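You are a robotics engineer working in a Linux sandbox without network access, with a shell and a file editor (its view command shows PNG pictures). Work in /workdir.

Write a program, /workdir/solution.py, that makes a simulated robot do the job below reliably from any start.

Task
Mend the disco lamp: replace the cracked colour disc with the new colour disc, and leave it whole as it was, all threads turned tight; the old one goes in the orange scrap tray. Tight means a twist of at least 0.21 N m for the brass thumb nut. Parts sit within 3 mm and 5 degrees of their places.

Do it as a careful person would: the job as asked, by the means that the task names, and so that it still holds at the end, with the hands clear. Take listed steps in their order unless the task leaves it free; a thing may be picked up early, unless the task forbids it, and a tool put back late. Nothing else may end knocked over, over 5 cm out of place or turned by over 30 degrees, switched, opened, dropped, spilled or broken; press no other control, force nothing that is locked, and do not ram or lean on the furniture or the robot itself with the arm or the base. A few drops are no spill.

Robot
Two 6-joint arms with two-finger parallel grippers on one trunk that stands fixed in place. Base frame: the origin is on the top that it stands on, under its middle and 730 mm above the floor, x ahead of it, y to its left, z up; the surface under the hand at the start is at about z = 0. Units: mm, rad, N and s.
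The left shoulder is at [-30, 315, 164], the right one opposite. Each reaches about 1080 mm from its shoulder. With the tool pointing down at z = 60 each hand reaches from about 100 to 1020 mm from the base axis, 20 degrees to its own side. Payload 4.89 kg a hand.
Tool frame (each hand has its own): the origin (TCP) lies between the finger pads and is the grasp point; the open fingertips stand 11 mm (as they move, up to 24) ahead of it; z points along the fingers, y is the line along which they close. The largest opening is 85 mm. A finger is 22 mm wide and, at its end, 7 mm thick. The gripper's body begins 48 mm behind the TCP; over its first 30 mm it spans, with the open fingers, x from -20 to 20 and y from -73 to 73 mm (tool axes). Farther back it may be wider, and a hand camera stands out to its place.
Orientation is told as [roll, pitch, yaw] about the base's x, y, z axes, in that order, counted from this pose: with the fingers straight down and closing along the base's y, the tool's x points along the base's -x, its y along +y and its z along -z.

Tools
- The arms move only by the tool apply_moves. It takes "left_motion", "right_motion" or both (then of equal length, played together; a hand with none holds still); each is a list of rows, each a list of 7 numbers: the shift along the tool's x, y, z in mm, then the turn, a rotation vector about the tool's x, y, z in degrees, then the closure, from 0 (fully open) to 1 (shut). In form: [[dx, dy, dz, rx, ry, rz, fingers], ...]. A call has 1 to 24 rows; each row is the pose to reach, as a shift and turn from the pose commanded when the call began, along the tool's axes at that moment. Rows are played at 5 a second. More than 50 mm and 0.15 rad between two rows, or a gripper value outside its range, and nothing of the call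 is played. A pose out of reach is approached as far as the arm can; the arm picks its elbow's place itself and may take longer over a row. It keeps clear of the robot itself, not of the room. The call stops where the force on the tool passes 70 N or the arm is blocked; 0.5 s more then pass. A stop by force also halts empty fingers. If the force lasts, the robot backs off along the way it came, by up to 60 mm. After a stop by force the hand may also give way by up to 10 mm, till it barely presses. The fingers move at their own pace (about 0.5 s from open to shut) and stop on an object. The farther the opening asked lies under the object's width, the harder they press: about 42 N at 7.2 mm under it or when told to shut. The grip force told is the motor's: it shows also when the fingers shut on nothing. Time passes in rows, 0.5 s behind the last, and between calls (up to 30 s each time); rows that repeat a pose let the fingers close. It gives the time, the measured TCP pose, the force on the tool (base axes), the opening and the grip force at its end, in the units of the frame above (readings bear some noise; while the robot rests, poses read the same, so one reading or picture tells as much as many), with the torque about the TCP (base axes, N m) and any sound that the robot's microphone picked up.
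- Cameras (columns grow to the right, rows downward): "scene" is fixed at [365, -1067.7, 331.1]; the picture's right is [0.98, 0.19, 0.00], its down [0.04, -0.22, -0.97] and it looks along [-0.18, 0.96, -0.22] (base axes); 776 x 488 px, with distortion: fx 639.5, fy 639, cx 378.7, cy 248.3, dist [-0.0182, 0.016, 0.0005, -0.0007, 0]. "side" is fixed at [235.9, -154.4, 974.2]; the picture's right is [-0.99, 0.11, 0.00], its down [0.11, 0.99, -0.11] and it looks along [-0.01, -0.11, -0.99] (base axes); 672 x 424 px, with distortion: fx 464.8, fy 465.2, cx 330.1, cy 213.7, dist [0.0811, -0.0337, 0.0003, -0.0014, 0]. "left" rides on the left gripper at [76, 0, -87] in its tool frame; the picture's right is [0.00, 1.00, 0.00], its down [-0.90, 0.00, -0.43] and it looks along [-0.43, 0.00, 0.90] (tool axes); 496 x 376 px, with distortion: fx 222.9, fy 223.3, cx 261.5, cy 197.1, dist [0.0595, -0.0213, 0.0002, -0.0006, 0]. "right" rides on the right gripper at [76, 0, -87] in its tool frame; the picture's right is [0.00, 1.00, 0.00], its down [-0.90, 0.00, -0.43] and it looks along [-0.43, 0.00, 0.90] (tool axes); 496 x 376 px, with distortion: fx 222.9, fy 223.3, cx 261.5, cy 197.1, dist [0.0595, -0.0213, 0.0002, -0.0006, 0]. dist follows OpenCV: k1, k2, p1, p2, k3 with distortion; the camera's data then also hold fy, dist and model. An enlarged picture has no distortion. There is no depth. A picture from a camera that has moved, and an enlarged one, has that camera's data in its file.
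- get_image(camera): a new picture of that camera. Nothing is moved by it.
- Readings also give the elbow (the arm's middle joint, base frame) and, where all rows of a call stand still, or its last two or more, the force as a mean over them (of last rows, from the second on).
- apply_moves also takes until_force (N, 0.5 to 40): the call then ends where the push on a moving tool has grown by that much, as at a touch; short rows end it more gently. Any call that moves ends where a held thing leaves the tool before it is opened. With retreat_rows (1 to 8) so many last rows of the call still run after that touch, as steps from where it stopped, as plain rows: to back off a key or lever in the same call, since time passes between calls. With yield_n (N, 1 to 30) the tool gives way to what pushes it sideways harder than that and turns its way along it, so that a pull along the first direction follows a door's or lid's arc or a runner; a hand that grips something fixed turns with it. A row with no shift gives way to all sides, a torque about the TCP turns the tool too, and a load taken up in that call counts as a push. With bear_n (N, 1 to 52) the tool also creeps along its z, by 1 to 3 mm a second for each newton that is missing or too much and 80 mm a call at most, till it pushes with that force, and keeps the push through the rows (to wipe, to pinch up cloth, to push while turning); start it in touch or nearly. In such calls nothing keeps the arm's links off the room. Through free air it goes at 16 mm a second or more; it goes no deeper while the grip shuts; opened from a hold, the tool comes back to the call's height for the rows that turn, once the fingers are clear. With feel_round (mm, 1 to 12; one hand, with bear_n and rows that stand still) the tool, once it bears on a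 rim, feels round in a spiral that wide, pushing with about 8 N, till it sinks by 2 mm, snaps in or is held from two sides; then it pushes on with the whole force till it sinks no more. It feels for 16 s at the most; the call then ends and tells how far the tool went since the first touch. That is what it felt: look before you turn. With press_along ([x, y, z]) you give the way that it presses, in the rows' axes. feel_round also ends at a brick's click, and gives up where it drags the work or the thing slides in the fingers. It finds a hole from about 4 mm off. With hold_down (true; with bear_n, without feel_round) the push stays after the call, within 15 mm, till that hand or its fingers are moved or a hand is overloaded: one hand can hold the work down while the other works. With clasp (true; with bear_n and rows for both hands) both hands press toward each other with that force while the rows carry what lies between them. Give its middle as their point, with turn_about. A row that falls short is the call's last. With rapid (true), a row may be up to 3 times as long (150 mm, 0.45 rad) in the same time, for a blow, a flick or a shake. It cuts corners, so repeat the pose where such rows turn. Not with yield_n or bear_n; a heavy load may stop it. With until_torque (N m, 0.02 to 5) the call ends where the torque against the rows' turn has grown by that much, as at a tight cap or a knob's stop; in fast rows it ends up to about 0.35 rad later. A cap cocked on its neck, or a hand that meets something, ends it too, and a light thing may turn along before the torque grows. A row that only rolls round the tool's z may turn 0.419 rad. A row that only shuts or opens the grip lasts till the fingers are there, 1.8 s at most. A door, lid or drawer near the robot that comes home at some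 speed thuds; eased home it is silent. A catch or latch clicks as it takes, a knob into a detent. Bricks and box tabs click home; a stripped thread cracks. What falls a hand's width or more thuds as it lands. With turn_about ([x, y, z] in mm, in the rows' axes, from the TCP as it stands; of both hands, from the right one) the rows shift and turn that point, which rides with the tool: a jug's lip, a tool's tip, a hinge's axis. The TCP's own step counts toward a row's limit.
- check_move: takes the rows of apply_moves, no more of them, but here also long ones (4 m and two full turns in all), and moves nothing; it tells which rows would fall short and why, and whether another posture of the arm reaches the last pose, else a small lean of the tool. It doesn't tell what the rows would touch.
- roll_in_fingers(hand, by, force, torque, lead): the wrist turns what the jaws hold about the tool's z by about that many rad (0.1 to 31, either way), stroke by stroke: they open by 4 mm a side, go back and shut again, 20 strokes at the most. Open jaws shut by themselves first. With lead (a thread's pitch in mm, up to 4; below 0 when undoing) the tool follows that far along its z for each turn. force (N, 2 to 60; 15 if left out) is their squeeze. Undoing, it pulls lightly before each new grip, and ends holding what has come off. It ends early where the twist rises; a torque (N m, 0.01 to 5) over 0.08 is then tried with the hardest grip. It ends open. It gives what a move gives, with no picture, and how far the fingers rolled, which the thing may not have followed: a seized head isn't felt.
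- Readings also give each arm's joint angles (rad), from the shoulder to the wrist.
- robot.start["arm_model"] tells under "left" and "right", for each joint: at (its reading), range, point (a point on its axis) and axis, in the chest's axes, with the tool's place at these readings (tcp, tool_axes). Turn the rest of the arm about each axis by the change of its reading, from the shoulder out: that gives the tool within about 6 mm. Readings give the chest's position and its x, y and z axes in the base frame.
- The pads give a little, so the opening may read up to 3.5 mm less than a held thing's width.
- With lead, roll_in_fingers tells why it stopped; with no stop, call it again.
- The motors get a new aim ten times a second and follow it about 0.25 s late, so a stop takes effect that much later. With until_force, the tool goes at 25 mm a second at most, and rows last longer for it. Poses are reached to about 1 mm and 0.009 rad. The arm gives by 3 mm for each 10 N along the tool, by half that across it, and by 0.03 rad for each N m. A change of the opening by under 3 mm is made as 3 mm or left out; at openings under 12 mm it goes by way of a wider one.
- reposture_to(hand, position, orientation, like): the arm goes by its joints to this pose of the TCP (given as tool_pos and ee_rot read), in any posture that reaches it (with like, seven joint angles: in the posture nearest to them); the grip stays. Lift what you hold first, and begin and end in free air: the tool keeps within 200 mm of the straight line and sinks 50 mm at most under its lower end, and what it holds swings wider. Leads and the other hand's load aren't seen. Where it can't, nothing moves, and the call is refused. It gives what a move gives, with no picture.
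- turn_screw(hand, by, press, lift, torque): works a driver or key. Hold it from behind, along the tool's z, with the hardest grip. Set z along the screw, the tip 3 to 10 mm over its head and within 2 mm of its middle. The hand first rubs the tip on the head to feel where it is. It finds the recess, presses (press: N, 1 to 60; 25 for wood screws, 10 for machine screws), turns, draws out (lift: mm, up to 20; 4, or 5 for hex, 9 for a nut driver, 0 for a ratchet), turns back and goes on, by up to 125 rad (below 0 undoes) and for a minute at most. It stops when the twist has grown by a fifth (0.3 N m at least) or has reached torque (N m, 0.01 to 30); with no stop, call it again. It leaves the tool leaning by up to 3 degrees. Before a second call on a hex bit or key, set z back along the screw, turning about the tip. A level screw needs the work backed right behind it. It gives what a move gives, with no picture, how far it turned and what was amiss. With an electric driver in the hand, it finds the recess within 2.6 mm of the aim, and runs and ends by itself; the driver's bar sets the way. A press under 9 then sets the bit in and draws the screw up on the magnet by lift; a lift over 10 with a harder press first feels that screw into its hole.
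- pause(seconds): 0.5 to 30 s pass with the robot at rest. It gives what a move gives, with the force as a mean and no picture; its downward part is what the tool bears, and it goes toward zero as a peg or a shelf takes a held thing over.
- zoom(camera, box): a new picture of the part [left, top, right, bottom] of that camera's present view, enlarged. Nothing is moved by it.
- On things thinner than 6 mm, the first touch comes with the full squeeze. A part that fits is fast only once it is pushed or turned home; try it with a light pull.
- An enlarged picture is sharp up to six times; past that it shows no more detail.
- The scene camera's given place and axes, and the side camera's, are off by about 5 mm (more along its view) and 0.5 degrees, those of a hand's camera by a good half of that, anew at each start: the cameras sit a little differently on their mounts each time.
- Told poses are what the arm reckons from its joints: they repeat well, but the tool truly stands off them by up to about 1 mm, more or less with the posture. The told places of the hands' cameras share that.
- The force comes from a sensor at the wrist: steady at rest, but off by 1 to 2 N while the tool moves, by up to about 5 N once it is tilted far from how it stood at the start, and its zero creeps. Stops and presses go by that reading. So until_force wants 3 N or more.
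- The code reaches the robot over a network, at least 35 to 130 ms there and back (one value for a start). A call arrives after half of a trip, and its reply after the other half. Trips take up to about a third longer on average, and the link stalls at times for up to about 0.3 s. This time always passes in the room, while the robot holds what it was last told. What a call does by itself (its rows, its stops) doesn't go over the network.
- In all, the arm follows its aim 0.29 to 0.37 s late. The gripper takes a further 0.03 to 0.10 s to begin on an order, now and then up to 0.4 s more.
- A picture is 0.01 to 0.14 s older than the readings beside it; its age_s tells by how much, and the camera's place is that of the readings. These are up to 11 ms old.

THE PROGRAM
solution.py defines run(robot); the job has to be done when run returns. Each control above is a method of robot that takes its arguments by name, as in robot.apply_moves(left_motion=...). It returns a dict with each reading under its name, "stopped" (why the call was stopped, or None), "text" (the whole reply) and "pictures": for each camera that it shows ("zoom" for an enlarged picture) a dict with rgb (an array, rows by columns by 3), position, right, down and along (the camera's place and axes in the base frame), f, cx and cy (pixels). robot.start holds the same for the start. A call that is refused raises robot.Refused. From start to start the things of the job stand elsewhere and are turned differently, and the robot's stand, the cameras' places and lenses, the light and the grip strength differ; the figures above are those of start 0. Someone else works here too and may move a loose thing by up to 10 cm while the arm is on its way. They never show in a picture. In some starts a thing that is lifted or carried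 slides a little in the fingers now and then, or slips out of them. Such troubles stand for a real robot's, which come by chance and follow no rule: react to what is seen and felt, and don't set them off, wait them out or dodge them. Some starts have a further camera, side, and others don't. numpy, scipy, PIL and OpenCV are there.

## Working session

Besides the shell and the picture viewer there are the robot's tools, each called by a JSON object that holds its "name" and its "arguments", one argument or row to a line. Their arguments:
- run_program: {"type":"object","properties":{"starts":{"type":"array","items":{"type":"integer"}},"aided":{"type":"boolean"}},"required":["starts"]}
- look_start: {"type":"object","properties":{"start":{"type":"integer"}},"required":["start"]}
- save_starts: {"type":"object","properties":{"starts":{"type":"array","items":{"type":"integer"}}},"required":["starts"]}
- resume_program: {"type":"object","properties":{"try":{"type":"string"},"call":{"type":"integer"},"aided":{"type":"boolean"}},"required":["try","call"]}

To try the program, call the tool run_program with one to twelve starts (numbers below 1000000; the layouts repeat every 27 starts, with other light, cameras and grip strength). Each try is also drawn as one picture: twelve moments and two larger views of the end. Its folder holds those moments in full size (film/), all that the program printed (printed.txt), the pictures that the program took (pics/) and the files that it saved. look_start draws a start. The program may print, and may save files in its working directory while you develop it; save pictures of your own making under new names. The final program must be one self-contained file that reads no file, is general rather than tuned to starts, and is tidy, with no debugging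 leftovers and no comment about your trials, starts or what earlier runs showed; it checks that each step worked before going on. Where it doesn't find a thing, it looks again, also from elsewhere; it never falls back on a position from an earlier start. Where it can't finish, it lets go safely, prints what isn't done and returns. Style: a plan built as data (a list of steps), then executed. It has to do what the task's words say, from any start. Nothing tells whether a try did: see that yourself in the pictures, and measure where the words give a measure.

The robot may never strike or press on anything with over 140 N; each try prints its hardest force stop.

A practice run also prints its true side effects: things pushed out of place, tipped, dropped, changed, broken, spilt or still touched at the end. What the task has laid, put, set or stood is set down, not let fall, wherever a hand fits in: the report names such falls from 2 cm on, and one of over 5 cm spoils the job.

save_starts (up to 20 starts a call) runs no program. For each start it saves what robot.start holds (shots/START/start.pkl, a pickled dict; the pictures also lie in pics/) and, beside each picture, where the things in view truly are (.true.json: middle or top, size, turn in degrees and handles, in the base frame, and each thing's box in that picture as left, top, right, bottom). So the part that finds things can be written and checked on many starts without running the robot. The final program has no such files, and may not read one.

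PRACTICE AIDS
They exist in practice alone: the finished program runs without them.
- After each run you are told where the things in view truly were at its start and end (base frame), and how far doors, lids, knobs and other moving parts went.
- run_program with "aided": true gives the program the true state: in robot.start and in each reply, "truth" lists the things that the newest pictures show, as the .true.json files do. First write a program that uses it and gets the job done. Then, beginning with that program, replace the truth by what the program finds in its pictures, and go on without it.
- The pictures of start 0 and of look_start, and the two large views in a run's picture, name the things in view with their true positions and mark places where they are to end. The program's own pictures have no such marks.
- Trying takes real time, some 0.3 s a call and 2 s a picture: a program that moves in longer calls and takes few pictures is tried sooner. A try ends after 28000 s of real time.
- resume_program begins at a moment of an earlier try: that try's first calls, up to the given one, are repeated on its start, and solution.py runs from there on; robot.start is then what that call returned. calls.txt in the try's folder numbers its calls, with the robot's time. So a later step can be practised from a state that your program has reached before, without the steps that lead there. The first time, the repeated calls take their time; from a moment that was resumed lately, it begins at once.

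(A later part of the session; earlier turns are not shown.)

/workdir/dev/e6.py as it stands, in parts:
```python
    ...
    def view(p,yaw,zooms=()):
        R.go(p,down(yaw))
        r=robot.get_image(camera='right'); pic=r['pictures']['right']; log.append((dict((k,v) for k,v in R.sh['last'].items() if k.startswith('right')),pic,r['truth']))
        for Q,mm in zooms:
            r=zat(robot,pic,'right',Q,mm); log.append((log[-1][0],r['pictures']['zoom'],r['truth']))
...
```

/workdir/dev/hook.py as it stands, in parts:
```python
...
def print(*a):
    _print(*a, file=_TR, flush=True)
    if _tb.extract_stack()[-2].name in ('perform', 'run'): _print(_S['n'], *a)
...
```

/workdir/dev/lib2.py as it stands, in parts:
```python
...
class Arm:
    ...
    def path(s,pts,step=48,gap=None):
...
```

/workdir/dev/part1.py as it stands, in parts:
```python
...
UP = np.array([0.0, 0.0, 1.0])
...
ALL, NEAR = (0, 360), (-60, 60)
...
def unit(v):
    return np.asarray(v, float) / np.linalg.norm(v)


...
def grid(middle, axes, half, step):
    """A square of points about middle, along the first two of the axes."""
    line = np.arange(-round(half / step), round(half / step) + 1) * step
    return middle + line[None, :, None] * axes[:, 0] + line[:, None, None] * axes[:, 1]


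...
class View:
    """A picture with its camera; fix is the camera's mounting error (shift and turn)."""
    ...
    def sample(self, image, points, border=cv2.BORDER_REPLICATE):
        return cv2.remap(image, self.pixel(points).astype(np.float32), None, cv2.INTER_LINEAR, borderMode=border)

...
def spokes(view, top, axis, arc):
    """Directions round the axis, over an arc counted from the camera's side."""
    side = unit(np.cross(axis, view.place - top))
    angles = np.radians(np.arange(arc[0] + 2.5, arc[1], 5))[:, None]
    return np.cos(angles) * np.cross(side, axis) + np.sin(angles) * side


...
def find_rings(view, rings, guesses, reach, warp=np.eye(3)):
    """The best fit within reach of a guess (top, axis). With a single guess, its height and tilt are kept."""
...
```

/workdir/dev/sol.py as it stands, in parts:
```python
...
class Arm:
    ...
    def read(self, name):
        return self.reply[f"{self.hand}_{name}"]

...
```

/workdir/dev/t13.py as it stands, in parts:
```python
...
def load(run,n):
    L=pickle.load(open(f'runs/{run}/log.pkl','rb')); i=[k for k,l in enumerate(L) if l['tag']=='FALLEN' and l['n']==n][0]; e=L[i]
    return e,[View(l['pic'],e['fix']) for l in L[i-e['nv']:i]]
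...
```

```bash
cd /workdir && cat lm.py; cat dev/t16.py | head -50; diff <(sed -n '/def unscrew/,/def set_aside/p' dev/part2_v1.py) <(sed -n '/def unscrew/,/def set_aside/p' dev/part2.py)
```

```text
# montage of log pictures: lm.py run cols width n1 n2 ... (call numbers) or tag regex
import sys,pickle,cv2,numpy as np,re
run,cols,w=sys.argv[1],int(sys.argv[2]),int(sys.argv[3]); sel=sys.argv[4:]
L=pickle.load(open(f'runs/{run}/log.pkl','rb'))
S=[l for l in L if any((str(l['n'])==s) if s.isdigit() else re.search(s,l['tag']) for s in sel)] if sel else L
ims=[]
for l in S:
    i=l['pic']['rgb'][...,::-1].copy(); h=int(i.shape[0]*w/i.shape[1]); i=cv2.resize(i,(w,h),interpolation=cv2.INTER_AREA if w<i.shape[1] else cv2.INTER_CUBIC)
    cv2.putText(i,f"{l['n']} {l['tag']}",(3,14),0,0.5,(0,255,255),1); ims.append(i)
H=max(i.shape[0] for i in ims); rows=(len(ims)+cols-1)//cols
M=np.zeros((rows*H,cols*w,3),np.uint8)
for k,i in enumerate(ims): M[k//cols*H:k//cols*H+i.shape[0],k%cols*w:k%cols*w+w]=i
cv2.imwrite('pics/m1.png',M); print(M.shape,len(ims))
import sys,pickle; sys.path.insert(0,'dev')
import part1; from part1 import *
np.set_printoptions(precision=2,suppress=True,linewidth=220)
S=pickle.load(open('dev/discs.pkl','rb'))
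R3=((3.4,0,ALL),(9,0,ALL),(22.25,14.8,ALL))
res={}; strips=[]
for k,(l,top,name) in enumerate(S):
    v=View(l['pic'],l['fix']); top=top.copy(); top[2]={80:80.3}.get(top[2],top[2])
    f=find_rings(v,R3,[(top,UP)],6); key=(name[:3],top[2]); res.setdefault(key,[]).append((f.share,l['run'],l['n']))
    if len(res[key])<3 or (l['run'],l['n'])==('018_start36',408):
        w=spokes(v,f.top,UP,ALL); a=np.radians(np.arange(0,360,0.5))[:,None]; side=unit(np.cross(UP,v.place-f.top)); w=np.cos(a)*np.cross(side,UP)+np.sin(a)*side
        r=np.arange(20,26,0.07); P=f.top-14.8*UP+r[:,None,None]*w[None]
        im=v.sample(v.picture['rgb'],P)[...,::-1].copy(); cv2.putText(im,f"{key} {l['run']} {l['n']}",(2,12),0,0.4,(0,255,255),1)
        for rr in (22.25,23.5): im[int((rr-20)/0.07),::12]=(0,0,255)
        strips.append(im)
for k,r in res.items(): r.sort(); print(k,len(r),[(round(s,2),a,b) for s,a,b in r[:4]],'median',np.median([x[0] for x in r]))
h=(len(strips)+1)//2; strips+= [strips[0]*0]*(2*h-len(strips))
cv2.imwrite('pics/m1.png',np.hstack([np.vstack(strips[:h]),np.vstack(strips[h:])]))
```

```bash
cd /workdir && sed -n '/== scrap cracked disc call 374/,/== fit cap/p' runs/018_start36/trace.txt | grep -v "block \(lamp\|orange\)" | cut -c1-210 | grep -v "travel" | head -120
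```

```text
== scrap cracked disc call 374 fix [-1.57  0.39 -2.33 -0.16  0.24  0.14] lamp (array([ 272.73, -256.03]), -33.1)
     379 rings3.4x1 [ 272.95 -254.69   80.3 ] d [0.22 1.34 0.  ] ax [0. 0.] q0.04 [true cracked colour disc [272.0, -254.0] z[62.0, 80.0] tilt 0]
     379 rings3.4x95 [ 272.39 -255.64   82.5 ] d [-0.34  0.39  2.2 ] ax [ 0.2 -0. ] q0.50 
     382 rings3.4x1 [ 272.62 -255.58   82.5 ] d [ 0.24  0.06 -0.  ] ax [ 0.2 -0. ] q0.46 [true cracked colour disc [272.0, -254.0] z[62.0, 80.0] tilt 0]
     382 rings3.4x95 [ 272.68 -255.49   82.26] d [ 0.29  0.15 -0.23] ax [ 0.2 -0. ] q0.53 
384 877s scrap/take/reach_for [ 273.2 -256.2  154.5] [ 0. -0. 57.] F [-0.3  0.3 -0.3] T -0.01 w 30.4
385 880s scrap/take/reach_for [ 273.  -255.9   94.9] [ 0. -0. 57.] F [-0.5  0.5  0.1] T -0.01 w 30.4
386 881s scrap/take/close_on [ 272.5 -255.4   94.9] [ 0. -0. 57.] F [-2.2  2.3  0.8] T 0.0 w 17.9
387 884s scrap/take/lift [ 272.6 -255.5  154.8] [ 0. -0. 57.] F [-0.6  0.6 -0.4] T -0.02 w 17.9
     389 rings3.4x1 [ 410.91 -413.25   66.6 ] d [ 0.07 -1.15  0.  ] ax [0.1 0. ] q0.27 [true cracked colour disc [411.0, -411.0] z[46.0, 64.0] tilt 0]
     389 rings3.4x36 [ 411.91 -411.72   64.12] d [ 1.07  0.38 -2.47] ax [-0.1 -0.2] q0.63 
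390 890s scrap/put_down/bring [ 410.  -412.4   80.7] [ 0. -0. 57.] F [-0.5  0.9  0. ] T -0.02 w 17.9
391 893s scrap/put_down/lower [ 410.1 -412.5   45.8] [-0.  0. 57.] F [-0.3  0.8  0.7] T -0.01 w 17.9 stopped in row 14 (right hand): the force on the tool changed by as mu
392 895s scrap/put_down/release [ 410.1 -412.5   45.8] [-0.  0. 57.] F [-0.8  1.   0.3] T 0.0 w 22.0
393 896s scrap/put_down/release [ 410.1 -412.5   45.8] [-0.  0. 57.] F [-0.5  1.   0.1] T 0.0 w 30.0
394 897s scrap/put_down/release [ 409.5 -412.1  106.3] [-0.  0. 57.] F [-0.6  0.4 -0.3] T -0.02 w 30.0
     395 rings3.4x1 [ 411.32 -412.32   31.  ] d [ 0.6  -0.29  0.  ] ax [0. 0.] q0.71 [true cracked colour disc [410.0, -412.0] z[13.0, 31.0] tilt 0]
     395 rings3.4x95 [ 411.21 -412.52   31.42] d [ 0.48 -0.49  0.42] ax [-0.  -0.3] q0.72 
== fit new disc call 397 fix [-1.57  0.39 -2.33 -0.16  0.24  0.14] lamp (array([ 272.73, -256.03]), -33.1)
     402 candidates new disc [[109.0, -173.0, 27.0], [355.0, -497.0, 18.0], [274.0, -255.0, 72.0], [313.0, -511.0, 18.0]] true [([106.0, -173.0, 18.0], 0)]
     405 rings3.4x1 [ 107.27 -173.45   27.  ] d [-1.34 -0.89  0.  ] ax [0. 0.] q0.60 [true new colour disc [106.0, -173.0] z[9.0, 27.0] tilt 0]
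     405 rings3.4x95 [ 107.11 -173.71   27.59] d [-1.5  -1.15  0.59] ax [-0.7 -0.9] q0.73 
     408 rings3.4x1 [ 107.46 -173.5    27.  ] d [ 0.19 -0.05  0.  ] ax [0. 0.] q0.54 [true new colour disc [106.0, -173.0] z[9.0, 27.0] tilt 0]
     408 rings3.4x95 [ 107.37 -173.63   27.28] d [ 0.1  -0.19  0.28] ax [-0.2 -0.4] q0.54 
     411 candidates new disc [[107.0, -173.0, 27.0], [359.0, -473.0, 18.0], [121.0, -129.0, 27.0], [315.0, -473.0, 18.0]] true [([106.0, -173.0, 18.0], 0)]
     414 rings3.4x1 [ 107.3  -173.44   27.  ] d [ 0.03 -0.88  0.  ] ax [0. 0.] q0.60 [true new colour disc [106.0, -173.0] z[9.0, 27.0] tilt 0]
     414 rings3.4x95 [ 107.25 -173.51   27.12] d [-0.02 -0.94  0.12] ax [-0.2 -0.3] q0.60 
     417 rings3.4x1 [ 369.14 -463.28   18.  ] d [ 9.87 10.17  0.  ] ax [0. 0.] q0.13 [true cracked colour disc [410.0, -412.0] z[13.0, 31.0] tilt 0]
     417 rings3.4x95 [ 364.87 -464.01   28.26] d [ 5.6   9.44 10.26] ax [ 5.1 -7.2] q0.19 
     420 rings3.4x1 [ 115.9  -130.34   27.  ] d [-4.61 -1.01  0.  ] ax [0. 0.] q0.10 [true new colour disc [106.0, -173.0] z[9.0, 27.0] tilt 0]
     420 rings3.4x95 [ 118.53 -125.1    10.82] d [ -1.97   4.23 -16.18] ax [-12.1   0.6] q0.12 
421 check right hand would fall short: row 1, 2 (row 1: the arm would meet the robot's body; short by 238.0 mm and 0.628 rad; another posture of the arm reaches
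422 check right hand would fall short: row 1, 2 (row 1: the arm would meet the robot's body; short by 235.0 mm and 0.925 rad; another posture of the arm reaches
423 check right hand would fall short: row 1, 2 (row 1: the arm would meet the robot's body; short by 276.0 mm and 1.082 rad; another posture of the arm reaches
     426 rings3.4x1 [ 319.63 -462.24   18.  ] d [ 4.36 11.21  0.  ] ax [0. 0.] q0.01 [true cracked colour disc [410.0, -412.0] z[13.0, 31.0] tilt 0]
     426 rings3.4x95 [ 325.93 -458.11   28.15] d [10.66 15.34 10.15] ax [4.1 0.1] q0.03 
427 check right hand would fall short: row 1 (row 1: joint 6 at its end (1 is at the shoulder); short by 23.0 mm and 0.349 rad; another posture of the arm reach
434 978s find/search/sight_fallen [ 275.  -435.7  200.2] [  0.   0. -43.] F [-0.5  0.4  0.4] T -0.02 w 30.0
     434 fallen r23.5 views 2 at [ 315.27 -473.45    0.  ] -> [ 344.11 -443.83   26.27] tilt 80 head 47 q0.28 1s [true cracked colour disc [410.0, -412.0] z[13.0, 31.0] tilt 0]
435 check right hand would fall short: row 1 (row 1: joint 6 at its end (1 is at the shoulder); short by 88.0 mm and 0.785 rad; another posture of the arm reach
436 check right hand would fall short: row 1 (row 1: the arm would meet the robot's body; short by 297.0 mm and 1.606 rad; another posture of the arm reaches th
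440 984s find/search/sight_fallen [ 80.8 -91.8 199.5] [ 0.  0. 62.] F [-0.4  0.2 -0.3] T -0.01 w 30.0
441 check right hand would fall short: row 1 (row 1: joint 6 at its end (1 is at the shoulder); short by 63.0 mm and 0.209 rad; another posture of the arm reach
448 994s find/search/sight_fallen [ 319.3 -436.5  200.2] [  0.   0. -35.] F [-0.5  0.3  0. ] T 0.0 w 30.0
     448 fallen r23.5 views 2 at [ 359.27 -473.45    0.  ] -> [ 370.84 -446.3    24.98] tilt 85 head 45 q0.57 1s [true cracked colour disc [410.0, -412.0] z[13.0, 31.0] tilt 0]
fit new disc: there is no room to stand the new disc up
450 996s let_go [ 319.3 -436.5  200.1] [  0.   0. -35.] F [-0.5  0.3  0. ] T 0.0 w 62.8
451 997s let_go [ 318.6 -436.1  249.6] [  0.   0. -35.] F [-0.5  0.9 -0.5] T -0.02 w 62.8
452 998s let_go [ 318.7 -436.1  249.5] [  0.   0. -35.] F [-0.6  0.7 -0.4] T -0.02 w 62.8
     457 candidates new disc [[471.0, -412.0, 31.0], [365.0, -488.0, 18.0], [389.0, -402.0, 31.0], [331.0, -518.0, 18.0]] true [([106.0, -173.0, 18.0], 0)]
     460 rings3.4x1 [ 370.03 -476.26   18.  ] d [ 5.19 12.04  0.  ] ax [0. 0.] q0.09 [true cracked colour disc [410.0, -412.0] z[13.0, 31.0] tilt 0]
     460 rings3.4x95 [ 375.28 -474.5    24.68] d [10.44 13.8   6.68] ax [-7.8  8.5] q0.19 
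     463 rings3.4x1 [ 327.78 -528.84   18.  ] d [ -3.06 -10.54   0.  ] ax [0. 0.] q0.01 [true cracked colour disc [410.0, -412.0] z[13.0, 31.0] tilt 0]
     463 rings3.4x95 [ 325.22 -507.78   30.46] d [-5.62 10.52 12.46] ax [  1.3 -10.3] q0.01 
464 check right hand would fall short: row 1 (row 1: joint 6 at its end (1 is at the shoulder); short by 82.0 mm and 0.471 rad; another posture of the arm reach
471 1032s find/search/sight_fallen [ 291.  -481.   199.5] [ -0.  -0. -49.] F [-0.8  0.3 -0.2] T -0.01 w 30.0
     471 fallen r23.5 views 2 at [ 330.84 -518.3     0.  ] -> [ 349.7  -486.32   12.93] tilt 120 head 86 q0.09 1s [true cracked colour disc [410.0, -412.0] z[13.0, 31.0] tilt 0]
472 check right hand would fall short: row 1 (row 1: joint 6 at its end (1 is at the shoulder); short by 6.0 mm and 0.105 rad; no clear posture reaches the last
479 1043s find/search/sight_fallen [ 349.  -364.5  199.8] [  0.   0. -17.] F [-0.5  0.7  0. ] T 0.0 w 30.0
     479 fallen r23.5 views 2 at [ 389.37 -402.18   13.  ] -> [ 410.01 -412.12   34.81] tilt 10 head -6 q0.68 1s [true cracked colour disc [410.0, -412.0] z[13.0, 31.0] tilt 0]
     482 rings3.4x1 [ 410.88 -413.81   34.62] d [ 0.87 -1.68 -0.18] ax [ 9.9 -1. ] q0.19 [true cracked colour disc [410.0, -412.0] z[13.0, 31.0] tilt 0]
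     482 rings3.4x95 [ 410.92 -413.09   32.99] d [ 0.91 -0.97 -1.82] ax [-0.   0.3] q0.55 
     485 candidates new disc [[286.0, -264.0, 72.0], [360.0, -486.0, 18.0], [331.0, -291.0, 72.0], [326.0, -514.0, 18.0]] true [([106.0, -173.0, 18.0], 0)]
     488 rings3.4x1 [ 275.63 -256.52   72.  ] d [-10.85   7.37   0.  ] ax [0. 0.] q0.10 [true purple dome guard [304.0, -132.0] z[9.0, 87.0] tilt 0]
     488 rings3.4x95 [ 279.87 -258.07   83.28] d [-6.6   5.82 11.28] ax [ 9.8 -0.7] q0.20 
     491 rings3.4x1 [ 366.59 -474.71   18.  ] d [ 6.59 11.42  0.  ] ax [0. 0.] q0.07 [true cracked colour disc [410.0, -412.0] z[13.0, 31.0] tilt 0]
     491 rings3.4x95 [ 369.91 -472.92   23.43] d [ 9.9  13.2   5.43] ax [-1.7 -4.3] q0.14 
     494 rings3.4x1 [ 328.79 -294.62   72.  ] d [-1.81 -3.38  0.  ] ax [0. 0.] q0.09 [true cracked colour disc [410.0, -412.0] z[13.0, 31.0] tilt 0]
     494 rings3.4x95 [ 328.83 -294.71   72.52] d [-1.76 -3.46  0.52] ax [-8.1 -0.9] q0.16 
     497 rings3.4x1 [ 329.07 -511.74   18.  ] d [3.06 2.38 0.  ] ax [0. 0.] q0.01 [true cracked colour disc [410.0, -412.0] z[13.0, 31.0] tilt 0]
     497 rings3.4x95 [ 318.48 -499.88   28.1 ] d [-7.53 14.25 10.1 ] ax [ -0.9 -10.5] q0.02 
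498 check right hand would fall short: row 1 (row 1: joint 6 at its end (1 is at the shoulder); short by 84.0 mm and 0.489 rad; another posture of the arm reach
505 1101s find/search/sight_fallen [ 286.4 -476.5  199.8] [  0.   0. -49.] F [-0.4  0.4  0.3] T -0.01 w 30.0
     505 fallen r23.5 views 2 at [ 326.01 -514.12    0.  ] -> [ 347.77 -481.97   15.02] tilt 115 head 75 q0.09 1s [true cracked colour disc [410.0, -412.0] z[13.0, 31.0] tilt 0]
506 check right hand would fall short: row 1 (row 1: joint 6 at its end (1 is at the shoulder); short by 24.0 mm and 0.332 rad; another posture of the arm reach
513 1113s find/search/sight_fallen [ 290.5 -253.1  199.7] [0. 0. 8.] F [ 0.   0.2 -0.1] T 0.01 w 30.0
     513 fallen r23.5 views 2 at [ 330.6  -291.24   54.  ] -> [ 361.16 -319.38   77.5 ] tilt 90 head -39 q0.50 1s [true cracked colour disc [410.0, -412.0] z[13.0, 31.0] tilt 0]
514 check right hand would fall short: row 1 (row 1: joint 6 at its end (1 is at the shoulder); short by 28.0 mm and 0.244 rad; another posture of the arm reach
521 1122s find/search/sight_fallen [ 319.5 -449.   200.6] [ -0.  -0. -37.] F [-0.3  0.5 -0.4] T 0.0 w 30.0
     521 fallen r23.5 views 2 at [ 360.01 -486.12    0.  ] -> [ 381.22 -456.75   24.98] tilt 85 head 45 q0.58 1s [true cracked colour disc [410.0, -412.0] z[13.0, 31.0] tilt 0]
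fit new disc: there is no room to stand the new disc up
523 1124s let_go [ 319.5 -449.   200.6] [ -0.  -0. -37.] F [-0.4  0.5 -0.4] T -0.01 w 62.8
524 1126s let_go [ 319.4 -448.6  249.7] [ -0.  -0. -37.] F [-0.4  0.5 -0.1] T 0.0 w 62.8
525 1127s let_go [ 319.5 -448.7  249.7] [ -0.  -0. -37.] F [-0.6  0.7 -0.3] T -0.01 w 62.8
     530 candidates new disc [[530.0, -329.0, 27.0], [279.0, -157.0, 31.0], [400.0, -391.0, 31.0], [239.0, -169.0, 72.0]] true [([106.0, -173.0, 18.0], 0)]
     533 rings3.4x1 [ 240.45 -172.1    72.  ] d [ 1.23 -3.35  0.  ] ax [0. 0.] q0.09 [true purple dome guard [304.0, -132.0] z[9.0, 87.0] tilt 0]
     533 rings3.4x95 [ 231.97 -181.1    72.29] d [ -7.25 -12.34   0.29] ax [-6.4  3.8] q0.15 
543 1159s find/search/sight_fallen [ 199.6 -130.9  199.8] [ 0.  0. 40.] F [-0.5  0.4 -0.1] T 0.01 w 30.0
     543 fallen r23.5 views 3 at [ 239.22 -168.75   54.  ] -> [ 265.2  -162.74   76.12] tilt 95 head 60 q0.48 1s [true purple dome guard [304.0, -132.0] z[9.0, 87.0] tilt 0]
553 1176s find/search/sight_fallen [ 360.1 -353.5  200. ] [  0.   0. -13.] F [-0.5  0.5 -0.2] T -0.01 w 30.0
     553 fallen r23.5 views 3 at [ 399.75 -390.58   13.  ] -> [ 410.87 -408.38   31.  ] tilt 0 head 0 q0.61 1s [true cracked colour disc [410.0, -412.0] z[13.0, 31.0] tilt 0]
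     556 rings3.4x1 [ 410.99 -412.12   31.  ] d [ 0.12 -3.74  0.  ] ax [0. 0.] q0.75 [true cracked colour disc [410.0, -412.0] z[13.0, 31.0] tilt 0]
     556 rings3.4x95 [ 410.91 -412.23   31.25] d [ 0.04 -3.86  0.25] ax [-0.  -0.3] q0.79 
558 1188s fit/take/reach_for [ 410.5 -411.7  103.4] [ 0. -0. 57.] F [-0.4  0.9  0.2] T 0.01 w 30.0
559 1191s fit/take/reach_for [ 410.6 -412.1   43.3] [ 0. -0. 57.] F [-0.6  1.   0.7] T 0.01 w 30.0
560 1192s fit/take/close_on [ 410.6 -412.1   43.4] [ 0. -0. 57.] F [-0.7  0.7  0.8] T 0.02 w 17.9
561 1195s fit/take/lift [ 410.3 -411.9  103.2] [ 0. -0. 57.] F [-0.7  0.7 -0.2] T 0.0 w 17.9
     563 rings2x1 [ 330.49 -290.96   77.  ] d [0.8 2.2 0. ] ax [0. 0.] q0.85 [true cracked colour disc [321.0, -181.0] z[122.0, 140.0] tilt 0]
     564 rings2x1 [ 215.83 -218.05   77.  ] d [0.08 0.84 0.  ] ax [0. 0.] q1.00 [true purple dome guard [304.0, -132.0] z[9.0, 87.0] tilt 0]
fit new disc: the held thing left the tool
567 1202s let_go [ 272.5 -254.5  152.9] [ 0. -1. 57.] F [-0.3  1.2  0.1] T -0.02 w 10.0
568 1203s let_go [ 272.4 -254.6  212.6] [ 0. -1. 57.] F [-1.1  0.7 -0.3] T 0.0 w 10.0
569 1204s let_go [ 272.5 -254.6  212.5] [ 0. -0.  8.] F [-0.7  1.1 -0.5] T -0.03 w 10.0
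     574 candidates new disc [[323.0, -180.0, 31.0], [334.0, -484.0, 18.0], [273.0, -254.0, 72.0], [320.0, -182.0, 31.0]] true [([106.0, -173.0, 18.0], 0)]
     577 rings3.4x1 [ 269.65 -249.02   80.3 ] d [-3.52  5.49  0.  ] ax [0. 0.] q0.08 [true cracked colour disc [321.0, -181.0] z[13.0, 31.0] tilt 0]
     577 rings3.4x95 [ 269.18 -261.65   87.39] d [-3.98 -7.14  7.09] ax [-2.7 -3.2] q0.21 
     580 rings3.4x1 [ 322.1  -181.66   31.  ] d [-0.69 -1.28  0.  ] ax [0. 0.] q0.91 [true cracked colour disc [321.0, -181.0] z[13.0, 31.0] tilt 0]
     583 rings3.4x1 [ 321.98 -181.68   31.  ] d [-0.12 -0.02  0.  ] ax [0. 0.] q0.89 [true cracked colour disc [321.0, -181.0] z[13.0, 31.0] tilt 0]
585 1228s fit/take/reach_for [ 325.  -181.9  103.9] [ 0. 10. -2.] F [-0.3  1.1  0.7] T 0.03 w 30.0
586 1231s fit/take/reach_for [ 325.2 -181.9   43.8] [ 0. 10. -2.] F [-0.7  0.8  0.3] T 0.02 w 30.0
587 1232s fit/take/close_on [ 325.2 -181.9   43.9] [ 0. 10. -2.] F [-0.5  1.   0.4] T 0.01 w 17.6
588 1235s fit/take/lift [ 324.8 -182.1  103.5] [ 0. 10. -2.] F [-0.3  1.3 -0.2] T 0.02 w 17.6
     590 rings2x1 [ 330.45 -291.15   77.  ] d [-0.1  -0.16  0.  ] ax [0. 0.] q0.85 [true cracked colour disc [319.0, -182.0] z[121.0, 139.0] tilt 0]
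     591 rings2x1 [ 215.85 -218.18   77.  ] d [ 0.07 -0.16  0.  ] ax [0. 0.] q1.00 [true purple dome guard [304.0, -132.0] z[9.0, 87.0] tilt 0]
     593 rings3.4x1 [ 274.4  -255.86  139.59] d [ 0.8  -1.01 -0.  ] ax [-0.  -0.1] q0.66 [true cracked colour disc [273.0, -255.0] z[122.0, 140.0] tilt 0]
     593 rings3.4x36 [ 274.27 -256.04  140.04] d [ 0.67 -1.19  0.45] ax [-0.4 -0.4] q0.72 
594 1243s fit/bring [ 274.  -250.8  153.7] [ 0. 10. 58.] F [-0.2  0.8 -0.2] T 0.01 w 17.6
595 1248s fit/lower [ 274.3 -250.9   92.8] [ 0. 10. 58.] F [-0.9  1.   1.1] T 0.01 w 17.6 stopped in row 23 (right hand): the force on the tool changed by as mu
596 1250s fit/release [ 274.3 -250.9   92.8] [ 0. 10. 58.] F [-0.8  1.   0.2] T 0.02 w 21.6
597 1251s fit/release [ 274.3 -250.9   92.7] [ 0. 10. 58.] F [-1.   0.9  0.4] T 0.02 w 30.4
```

```bash
cd /workdir && cat > dev/t17.py <<'E'
import sys,pickle; sys.path.insert(0,'dev')
from part1 import *
S=pickle.load(open('dev/discs.pkl','rb'))
ims={'cra':[], 'new':[]}
seen=set()
for l,top,name in S:
    key=(l['run'],name[:3],top[2]>60)
    if key in seen: continue
    seen.add(key)
    v=View(l['pic'],l['fix']); top=top.copy(); top[2]={80:80.3}.get(top[2],top[2])
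    f=find_rings(v,((3.4,0,ALL),(9,0,ALL),(22.25,14.8,ALL)),[(top,UP)],6)
    im=v.sample(v.picture['rgb'],grid(f.top-14.8*UP,np.eye(3),26,0.35))[::-1,:,::-1].copy()
    ims[name[:3]].append(im)
print({k:len(v) for k,v in ims.items()})
rows=[np.hstack(ims[k][i*10:i*10+10]) for k in ims for i in range(3) if len(ims[k])>=i*10+10]
cv2.imwrite('pics/m1.png',np.vstack(rows))
E
python3 dev/t17.py
```

```text
{'cra': 56, 'new': 53}
```

View /workdir/pics/m1.png

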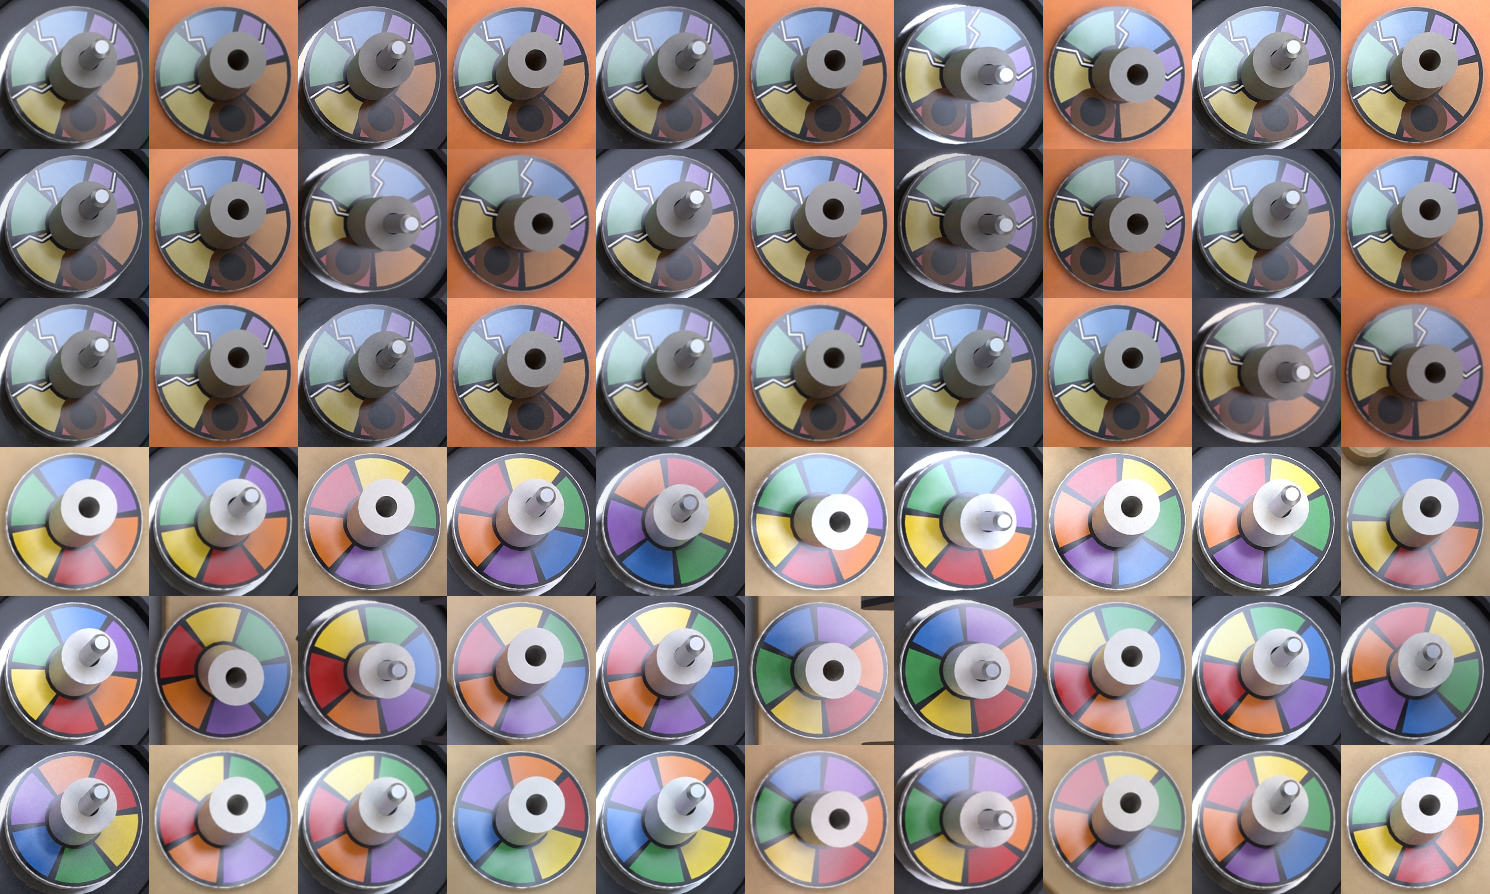

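```bash
cd /workdir && cat > dev/t18.py <<'E'
import sys,pickle; sys.path.insert(0,'dev')
from part1 import *
np.set_printoptions(precision=3,suppress=True,linewidth=220)
S=pickle.load(open('dev/discs.pkl','rb'))
def flaws(view, top, axis, r0, arc):
    face = top - 14.8*axis + np.linspace(r0, 20, int((20-r0)*2)+1)[:, None, None] * spokes(view, top, axis, arc)
    t=view.sample(view.tones, face)
    d=np.linalg.norm(t[2:]-t[:-2],axis=2)
    return d.mean(), np.percentile(d,90), np.mean(d>0.15), np.mean(d>0.25), np.mean(d.max(0)>0.2)
res={}
for l,top,name in S:
    v=View(l['pic'],l['fix']); top=top.copy(); top[2]={80:80.3}.get(top[2],top[2])
    f=find_rings(v,((3.4,0,ALL),(9,0,ALL),(22.25,14.8,ALL)),[(top,UP)],6)
    for r0,arc in ((13,(-120,120)),(14,(-130,130)),(17,(-160,160))):
        res.setdefault((r0,arc,name[:3]),[]).append(flaws(v,f.top,f.axis,r0,arc))
for k,r in res.items(): r=np.array(r); print(k,len(r),'min',r.min(0),'med',np.median(r,0),'max',r.max(0))
E
python3 dev/t18.py
```

```text
(13, (-120, 120), 'cra') 118 min [0.044 0.111 0.056 0.026 0.188] med [0.071 0.194 0.127 0.072 0.333] max [0.101 0.245 0.152 0.096 0.438]
(14, (-130, 130), 'cra') 118 min [0.04  0.099 0.042 0.023 0.115] med [0.059 0.155 0.103 0.059 0.269] max [0.115 0.309 0.143 0.112 0.365]
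(17, (-160, 160), 'cra') 118 min [0.031 0.062 0.025 0.009 0.016] med [0.043 0.093 0.075 0.044 0.125] max [0.081 0.208 0.116 0.094 0.219]
(13, (-120, 120), 'new') 77 min [0.029 0.055 0.    0.    0.   ] med [0.04  0.09  0.056 0.014 0.188] max [0.103 0.317 0.239 0.147 0.604]
(14, (-130, 130), 'new') 77 min [0.024 0.044 0.    0.    0.   ] med [0.033 0.068 0.024 0.005 0.096] max [0.108 0.337 0.259 0.161 0.558]
(17, (-160, 160), 'new') 77 min [0.018 0.032 0.    0.    0.   ] med [0.027 0.06  0.    0.    0.   ] max [0.142 0.389 0.35  0.234 0.469]
```

```bash
cd /workdir && cat > dev/t19.py <<'E'
# shares of sightings by kind from the traces: true (within 4 mm of a thing of this kind, upright) or not
import re,glob,numpy as np,collections
res=collections.defaultdict(list)
kinds={'3.33':'nut','36':'dome','6':'cap','3.4':'disc'}
for f in sorted(glob.glob('runs/01[5-8]_*/trace.txt')):
    L=open(f).read().split('\n')
    for i,l in enumerate(L):
        m=re.match(r'\s+(\d+) rings([\d.]+)x1 \[(.*?)\] d.*q([\d.]+) \[true (.*?) \[(.*?)\] z\[(.*?)\] tilt (\d+)',l)
        if not m or m[2] not in kinds: continue
        q=float(m[4]); p=np.array(m[3].split(),float); held=False
        m2=re.match(r'\s+(\d+) rings([\d.]+)x(\d+) \[(.*?)\] d.*q([\d.]+)',L[i+1])
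        if m2 and m2[1]==m[1]:
            held=m2[3]=='36'
            if float(m2[5])>q: q=float(m2[5]); p=np.array(m2[4].split(),float)
        k=kinds[m[2]]; c=np.array(m[6].split(','),float)
        true=k in m[5] and 'guard' not in m[5] and np.linalg.norm(c-p[:2])<5 and int(m[8])<15
        res[k,true].append((q,f[5:-10],m[1],m[5],m[8],held,p[2]))
for k,r in sorted(res.items()):
    r.sort(reverse=not k[1]); print(k,len(r)); [print('    ',x) for x in r[:8]]
E
python3 dev/t19.py
```

```text
('cap', np.False_) 1
     (0.02, '017_start64', '218', 'red spindle cap', '0', False, np.float64(33.75))
('cap', True) 126
     (0.78, '017_start64', '234', 'red spindle cap', '0', True, np.float64(156.6))
     (0.8, '017_start56', '138', 'red spindle cap', '0', True, np.float64(59.6))
     (0.81, '017_start42', '202', 'red spindle cap', '0', True, np.float64(157.5))
     (0.81, '017_start56', '202', 'red spindle cap', '0', True, np.float64(159.75))
     (0.82, '017_start42', '138', 'red spindle cap', '0', True, np.float64(59.47))
     (0.83, '017_start39', '215', 'red spindle cap', '0', True, np.float64(156.5))
     (0.83, '017_start58', '202', 'red spindle cap', '0', True, np.float64(156.66))
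     (0.83, '018_start30', '142', 'red spindle cap', '0', True, np.float64(60.6))
('disc', False) 22
     (0.24, '018_start30', '185', 'purple dome guard', '0', False, np.float64(79.18))
     (0.22, '018_start36', '1060', 'orange scrap tray', '0', False, np.float64(17.37))
     (0.21, '018_start36', '577', 'cracked colour disc', '0', False, np.float64(87.39))
     (0.2, '018_start36', '488', 'purple dome guard', '0', False, np.float64(83.28))
     (0.19, '018_start36', '460', 'cracked colour disc', '0', False, np.float64(24.68))
     (0.19, '018_start36', '417', 'cracked colour disc', '0', False, np.float64(28.26))
     (0.19, '018_start36', '1031', 'orange scrap tray', '0', False, np.float64(17.33))
     (0.17, '017_start62', '167', 'orange scrap tray', '0', False, np.float64(21.49))
('disc', True) 151
     (0.5, '018_start36', '379', 'cracked colour disc', '0', False, np.float64(82.5))
     (0.53, '018_start36', '382', 'cracked colour disc', '0', False, np.float64(82.26))
     (0.54, '018_start36', '408', 'new colour disc', '0', False, np.float64(27.0))
     (0.54, '018_start38', '327', 'cracked colour disc', '0', False, np.float64(80.3))
     (0.55, '018_start30', '153', 'cracked colour disc', '0', False, np.float64(80.45))
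     (0.55, '018_start36', '482', 'cracked colour disc', '0', False, np.float64(32.99))
     (0.56, '017_start39', '149', 'cracked colour disc', '0', False, np.float64(80.66))
     (0.56, '017_start41', '149', 'cracked colour disc', '0', False, np.float64(81.22))
('dome', False) 80
     (0.91, '018_start30', '302', 'new colour disc', '0', False, np.float64(61.2))
     (0.91, '017_start61', '234', 'new colour disc', '0', False, np.float64(61.2))
     (0.91, '017_start59', '234', 'new colour disc', '0', False, np.float64(61.2))
     (0.9, '018_start37', '408', 'new colour disc', '0', False, np.float64(61.2))
     (0.9, '017_start59', '113', 'cracked colour disc', '0', False, np.float64(61.2))
     (0.9, '017_start55', '254', 'new colour disc', '0', False, np.float64(61.2))
     (0.9, '017_start54', '245', 'new colour disc', '0', False, np.float64(61.2))
     (0.89, '018_start38', '288', 'cracked colour disc', '0', False, np.float64(61.2))
('dome', True) 59
     (0.38, '018_start37', '155', 'prism dome', '0', True, np.float64(37.96))
     (0.4, '018_start37', '150', 'prism dome', '0', True, np.float64(39.03))
     (0.42, '018_start37', '160', 'prism dome', '0', True, np.float64(36.9))
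     (0.74, '018_start37', '145', 'prism dome', '0', True, np.float64(51.1))
     (0.75, '017_start58', '120', 'prism dome', '0', True, np.float64(49.15))
     (0.75, '018_start31', '387', 'prism dome', '0', True, np.float64(49.25))
     (0.75, '018_start36', '330', 'prism dome', '0', True, np.float64(51.14))
     (0.76, '017_start42', '120', 'prism dome', '0', True, np.float64(50.66))
('nut', np.False_) 109
     (1.0, '018_start38', '61', 'brass thumb nut', '19', False, np.float64(89.09))
     (0.96, '018_start38', '58', 'brass thumb nut', '19', False, np.float64(89.16))
     (0.59, '018_start29', '63', 'brass thumb nut', '180', False, np.float64(37.53))
     (0.58, '018_start29', '60', 'brass thumb nut', '180', False, np.float64(37.41))
     (0.51, '017_start55', '491', 'brass thumb nut', '45', False, np.float64(33.54))
     (0.49, '018_start29', '67', 'brass thumb nut', '180', False, np.float64(77.14))
     (0.49, '017_start55', '456', 'orange scrap tray', '0', False, np.float64(35.85))
     (0.49, '017_start55', '397', 'brass thumb nut', '45', False, np.float64(48.47))
('nut', True) 426
     (0.82, '017_start66', '404', 'brass thumb nut', '0', False, np.float64(83.0))
     (0.83, '017_start42', '394', 'brass thumb nut', '0', False, np.float64(83.0))
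     (0.83, '017_start54', '278', 'brass thumb nut', '0', True, np.float64(148.37))
     (0.83, '017_start64', '427', 'brass thumb nut', '0', False, np.float64(83.0))
     (0.84, '017_start58', '439', 'brass thumb nut', '0', False, np.float64(83.0))
     (0.85, '017_start59', '394', 'brass thumb nut', '0', False, np.float64(83.0))
     (0.86, '017_start39', '408', 'brass thumb nut', '0', False, np.float64(83.0))
     (0.86, '017_start41', '268', 'brass thumb nut', '0', False, np.float64(149.4))
```

```bash
cd /workdir && cat > dev/t18.py <<'E'
import sys,pickle; sys.path.insert(0,'dev')
from part1 import *
np.set_printoptions(precision=3,suppress=True,linewidth=220)
S=pickle.load(open('dev/discs.pkl','rb'))
res={'cra':[],'new':[]}
for l,top,name in S:
    v=View(l['pic'],l['fix']); top=top.copy(); top[2]={80:80.3}.get(top[2],top[2])
    f=find_rings(v,((3.4,0,ALL),(9,0,ALL),(22.25,14.8,ALL)),[(top,UP)],6)
    side=unit(np.cross(UP,v.place-f.top)); a=np.radians(np.arange(-180,180,1.5))[:,None]; w=np.cos(a)*np.cross(side,UP)+np.sin(a)*side
    P=f.top-14.8*UP+np.arange(9,23,0.25)[:,None,None]*w
    t=v.sample(v.tones,P); d=np.linalg.norm(t[4:]-t[:-4],axis=2)[18:42,40:200]
    res[name[:3]].append((d.mean(),l['run'],l['n'],f.share,v.sample(v.picture['rgb'],P)[...,::-1]))
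pickle.dump(res,open('dev/polar.pkl','wb'))
ims=[]
for k,rev in (('new',True),('cra',False)):
    r=sorted(res[k],key=lambda x:x[0],reverse=rev)[:12]
    for x in r:
        im=cv2.resize(x[4],None,fx=2,fy=2); cv2.putText(im,f"{k} {x[0]:.3f} {x[1]} {x[2]} {x[3]:.2f}",(2,12),0,0.45,(0,255,255),1); ims.append(im)
cv2.imwrite('pics/m1.png',np.hstack([np.vstack(ims[i*8:i*8+8]) for i in range(3)]))
E
python3 dev/t18.py
```

```text
(no output)
```

View /workdir/pics/m1.png

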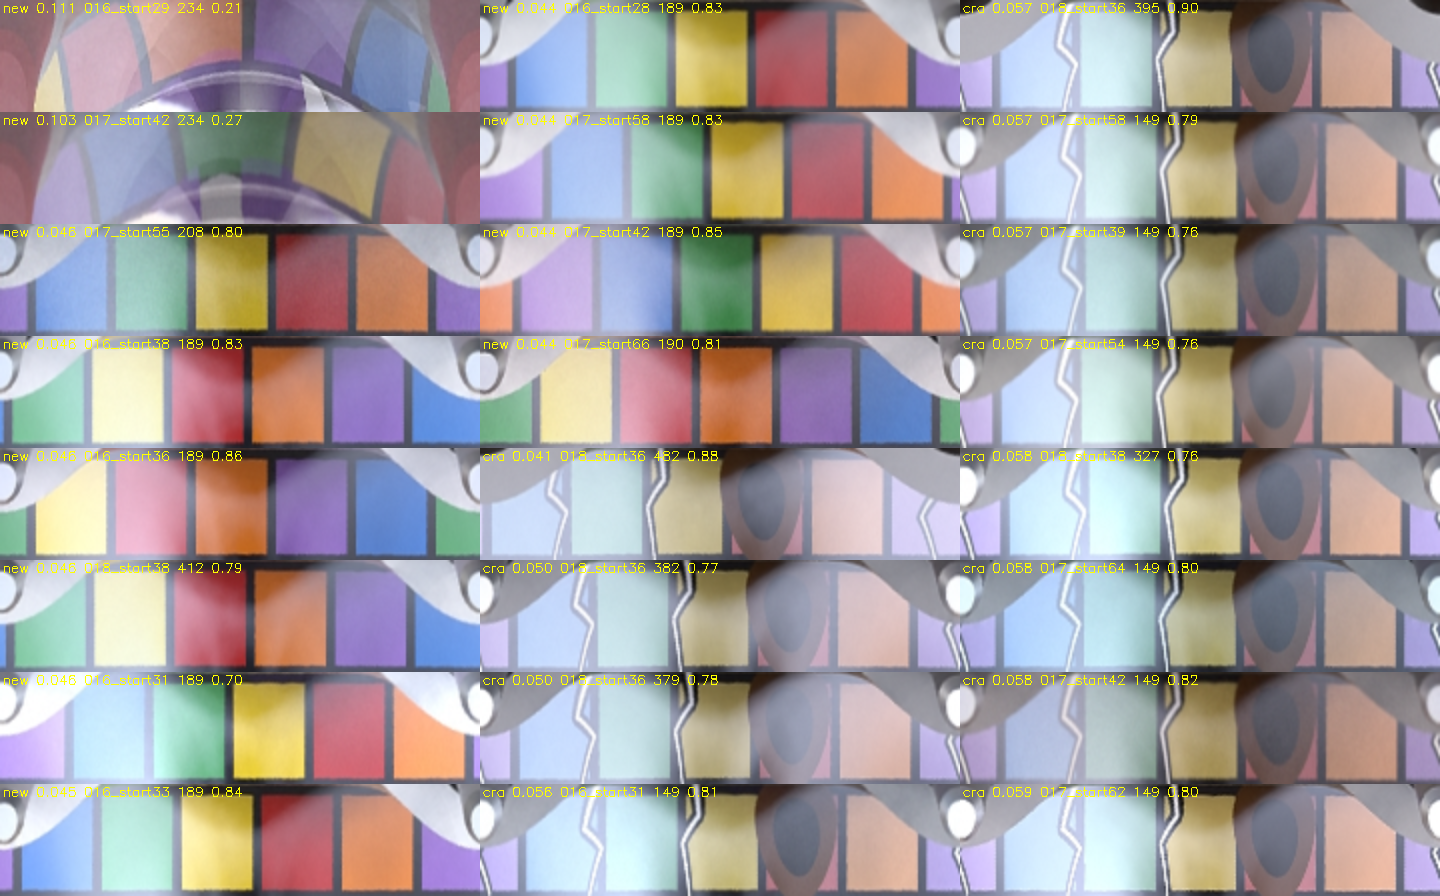

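```bash
cd /workdir && cat > dev/t18.py <<'E'
import sys,pickle,os; sys.path.insert(0,'dev')
from part1 import *
np.set_printoptions(precision=3,suppress=True,linewidth=220)
S=pickle.load(open('dev/discs.pkl','rb'))
if not os.path.exists('dev/discfits.pkl'):
    F=[]
    for l,top,name in S:
        v=View(l['pic'],l['fix']); top=top.copy(); top[2]={80:80.3}.get(top[2],top[2])
        F.append(tuple(find_rings(v,((3.4,0,ALL),(9,0,ALL),(22.25,14.8,ALL)),[(top,UP)],6)))
    pickle.dump(F,open('dev/discfits.pkl','wb'))
F=pickle.load(open('dev/discfits.pkl','rb'))
res={}
for (l,_,name),(top,axis,q) in zip(S,F):
    if q<0.5: continue
    v=View(l['pic'],l['fix']); t0=v.tones
    for arc in (100,110):
      for h in (0.75,1,1.5):
        for err in (0,0.5):
            side=unit(np.cross(UP,v.place-top)); a=np.radians(np.arange(-arc,arc,1.25))[:,None]; w=np.cos(a)*np.cross(side,UP)+np.sin(a)*side
            P=top+err*side-14.8*UP+np.arange(12.5,20.6,h)[:,None,None]*w
            d=np.linalg.norm(np.diff(v.sample(t0,P),2,axis=0),axis=2)
            res.setdefault((arc,h,err,name[:3]),[]).append([d.mean(),np.percentile(d,95),np.percentile(d,98),np.sqrt((d**2).mean())])
for k,r in res.items(): r=np.array(r); print(k,len(r),'min' if k[-1]=='cra' else 'max',r.min(0) if k[-1]=='cra' else r.max(0),'med',np.median(r,0))
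E
python3 dev/t18.py
```

```text
(100, 0.75, 0, 'cra') 118 min [0.042 0.163 0.383 0.11 ] med [0.071 0.311 0.613 0.181]
(100, 0.75, 0.5, 'cra') 118 min [0.043 0.143 0.372 0.11 ] med [0.073 0.327 0.604 0.178]
(100, 1, 0, 'cra') 118 min [0.06  0.242 0.489 0.144] med [0.097 0.423 0.75  0.23 ]
(100, 1, 0.5, 'cra') 118 min [0.059 0.234 0.479 0.136] med [0.099 0.443 0.76  0.226]
(100, 1.5, 0, 'cra') 118 min [0.091 0.37  0.667 0.184] med [0.138 0.545 0.993 0.276]
(100, 1.5, 0.5, 'cra') 118 min [0.095 0.355 0.687 0.193] med [0.148 0.563 1.04  0.298]
(110, 0.75, 0, 'cra') 118 min [0.039 0.157 0.35  0.105] med [0.07  0.304 0.618 0.176]
(110, 0.75, 0.5, 'cra') 118 min [0.039 0.154 0.374 0.104] med [0.072 0.324 0.594 0.173]
(110, 1, 0, 'cra') 118 min [0.055 0.224 0.471 0.138] med [0.094 0.423 0.719 0.224]
(110, 1, 0.5, 'cra') 118 min [0.055 0.235 0.459 0.13 ] med [0.095 0.433 0.742 0.218]
(110, 1.5, 0, 'cra') 118 min [0.083 0.376 0.663 0.175] med [0.135 0.555 0.967 0.271]
(110, 1.5, 0.5, 'cra') 118 min [0.087 0.363 0.657 0.184] med [0.141 0.541 0.978 0.286]
(100, 0.75, 0, 'new') 75 max [0.038 0.128 0.203 0.059] med [0.023 0.077 0.105 0.035]
(100, 0.75, 0.5, 'new') 75 max [0.039 0.129 0.197 0.059] med [0.023 0.075 0.107 0.035]
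(100, 1, 0, 'new') 75 max [0.049 0.192 0.302 0.085] med [0.032 0.119 0.159 0.05 ]
(100, 1, 0.5, 'new') 75 max [0.049 0.193 0.312 0.087] med [0.032 0.119 0.159 0.051]
(100, 1.5, 0, 'new') 75 max [0.084 0.412 0.559 0.162] med [0.06  0.25  0.323 0.101]
(100, 1.5, 0.5, 'new') 75 max [0.084 0.403 0.59  0.16 ] med [0.061 0.247 0.319 0.101]
(110, 0.75, 0, 'new') 75 max [0.037 0.12  0.195 0.056] med [0.022 0.073 0.103 0.034]
(110, 0.75, 0.5, 'new') 75 max [0.037 0.121 0.19  0.056] med [0.022 0.072 0.104 0.033]
(110, 1, 0, 'new') 75 max [0.047 0.184 0.294 0.081] med [0.03  0.116 0.157 0.048]
(110, 1, 0.5, 'new') 75 max [0.046 0.183 0.304 0.083] med [0.031 0.115 0.154 0.049]
(110, 1.5, 0, 'new') 75 max [0.077 0.399 0.545 0.155] med [0.055 0.241 0.305 0.097]
(110, 1.5, 0.5, 'new') 75 max [0.077 0.384 0.563 0.153] med [0.056 0.239 0.315 0.097]
```

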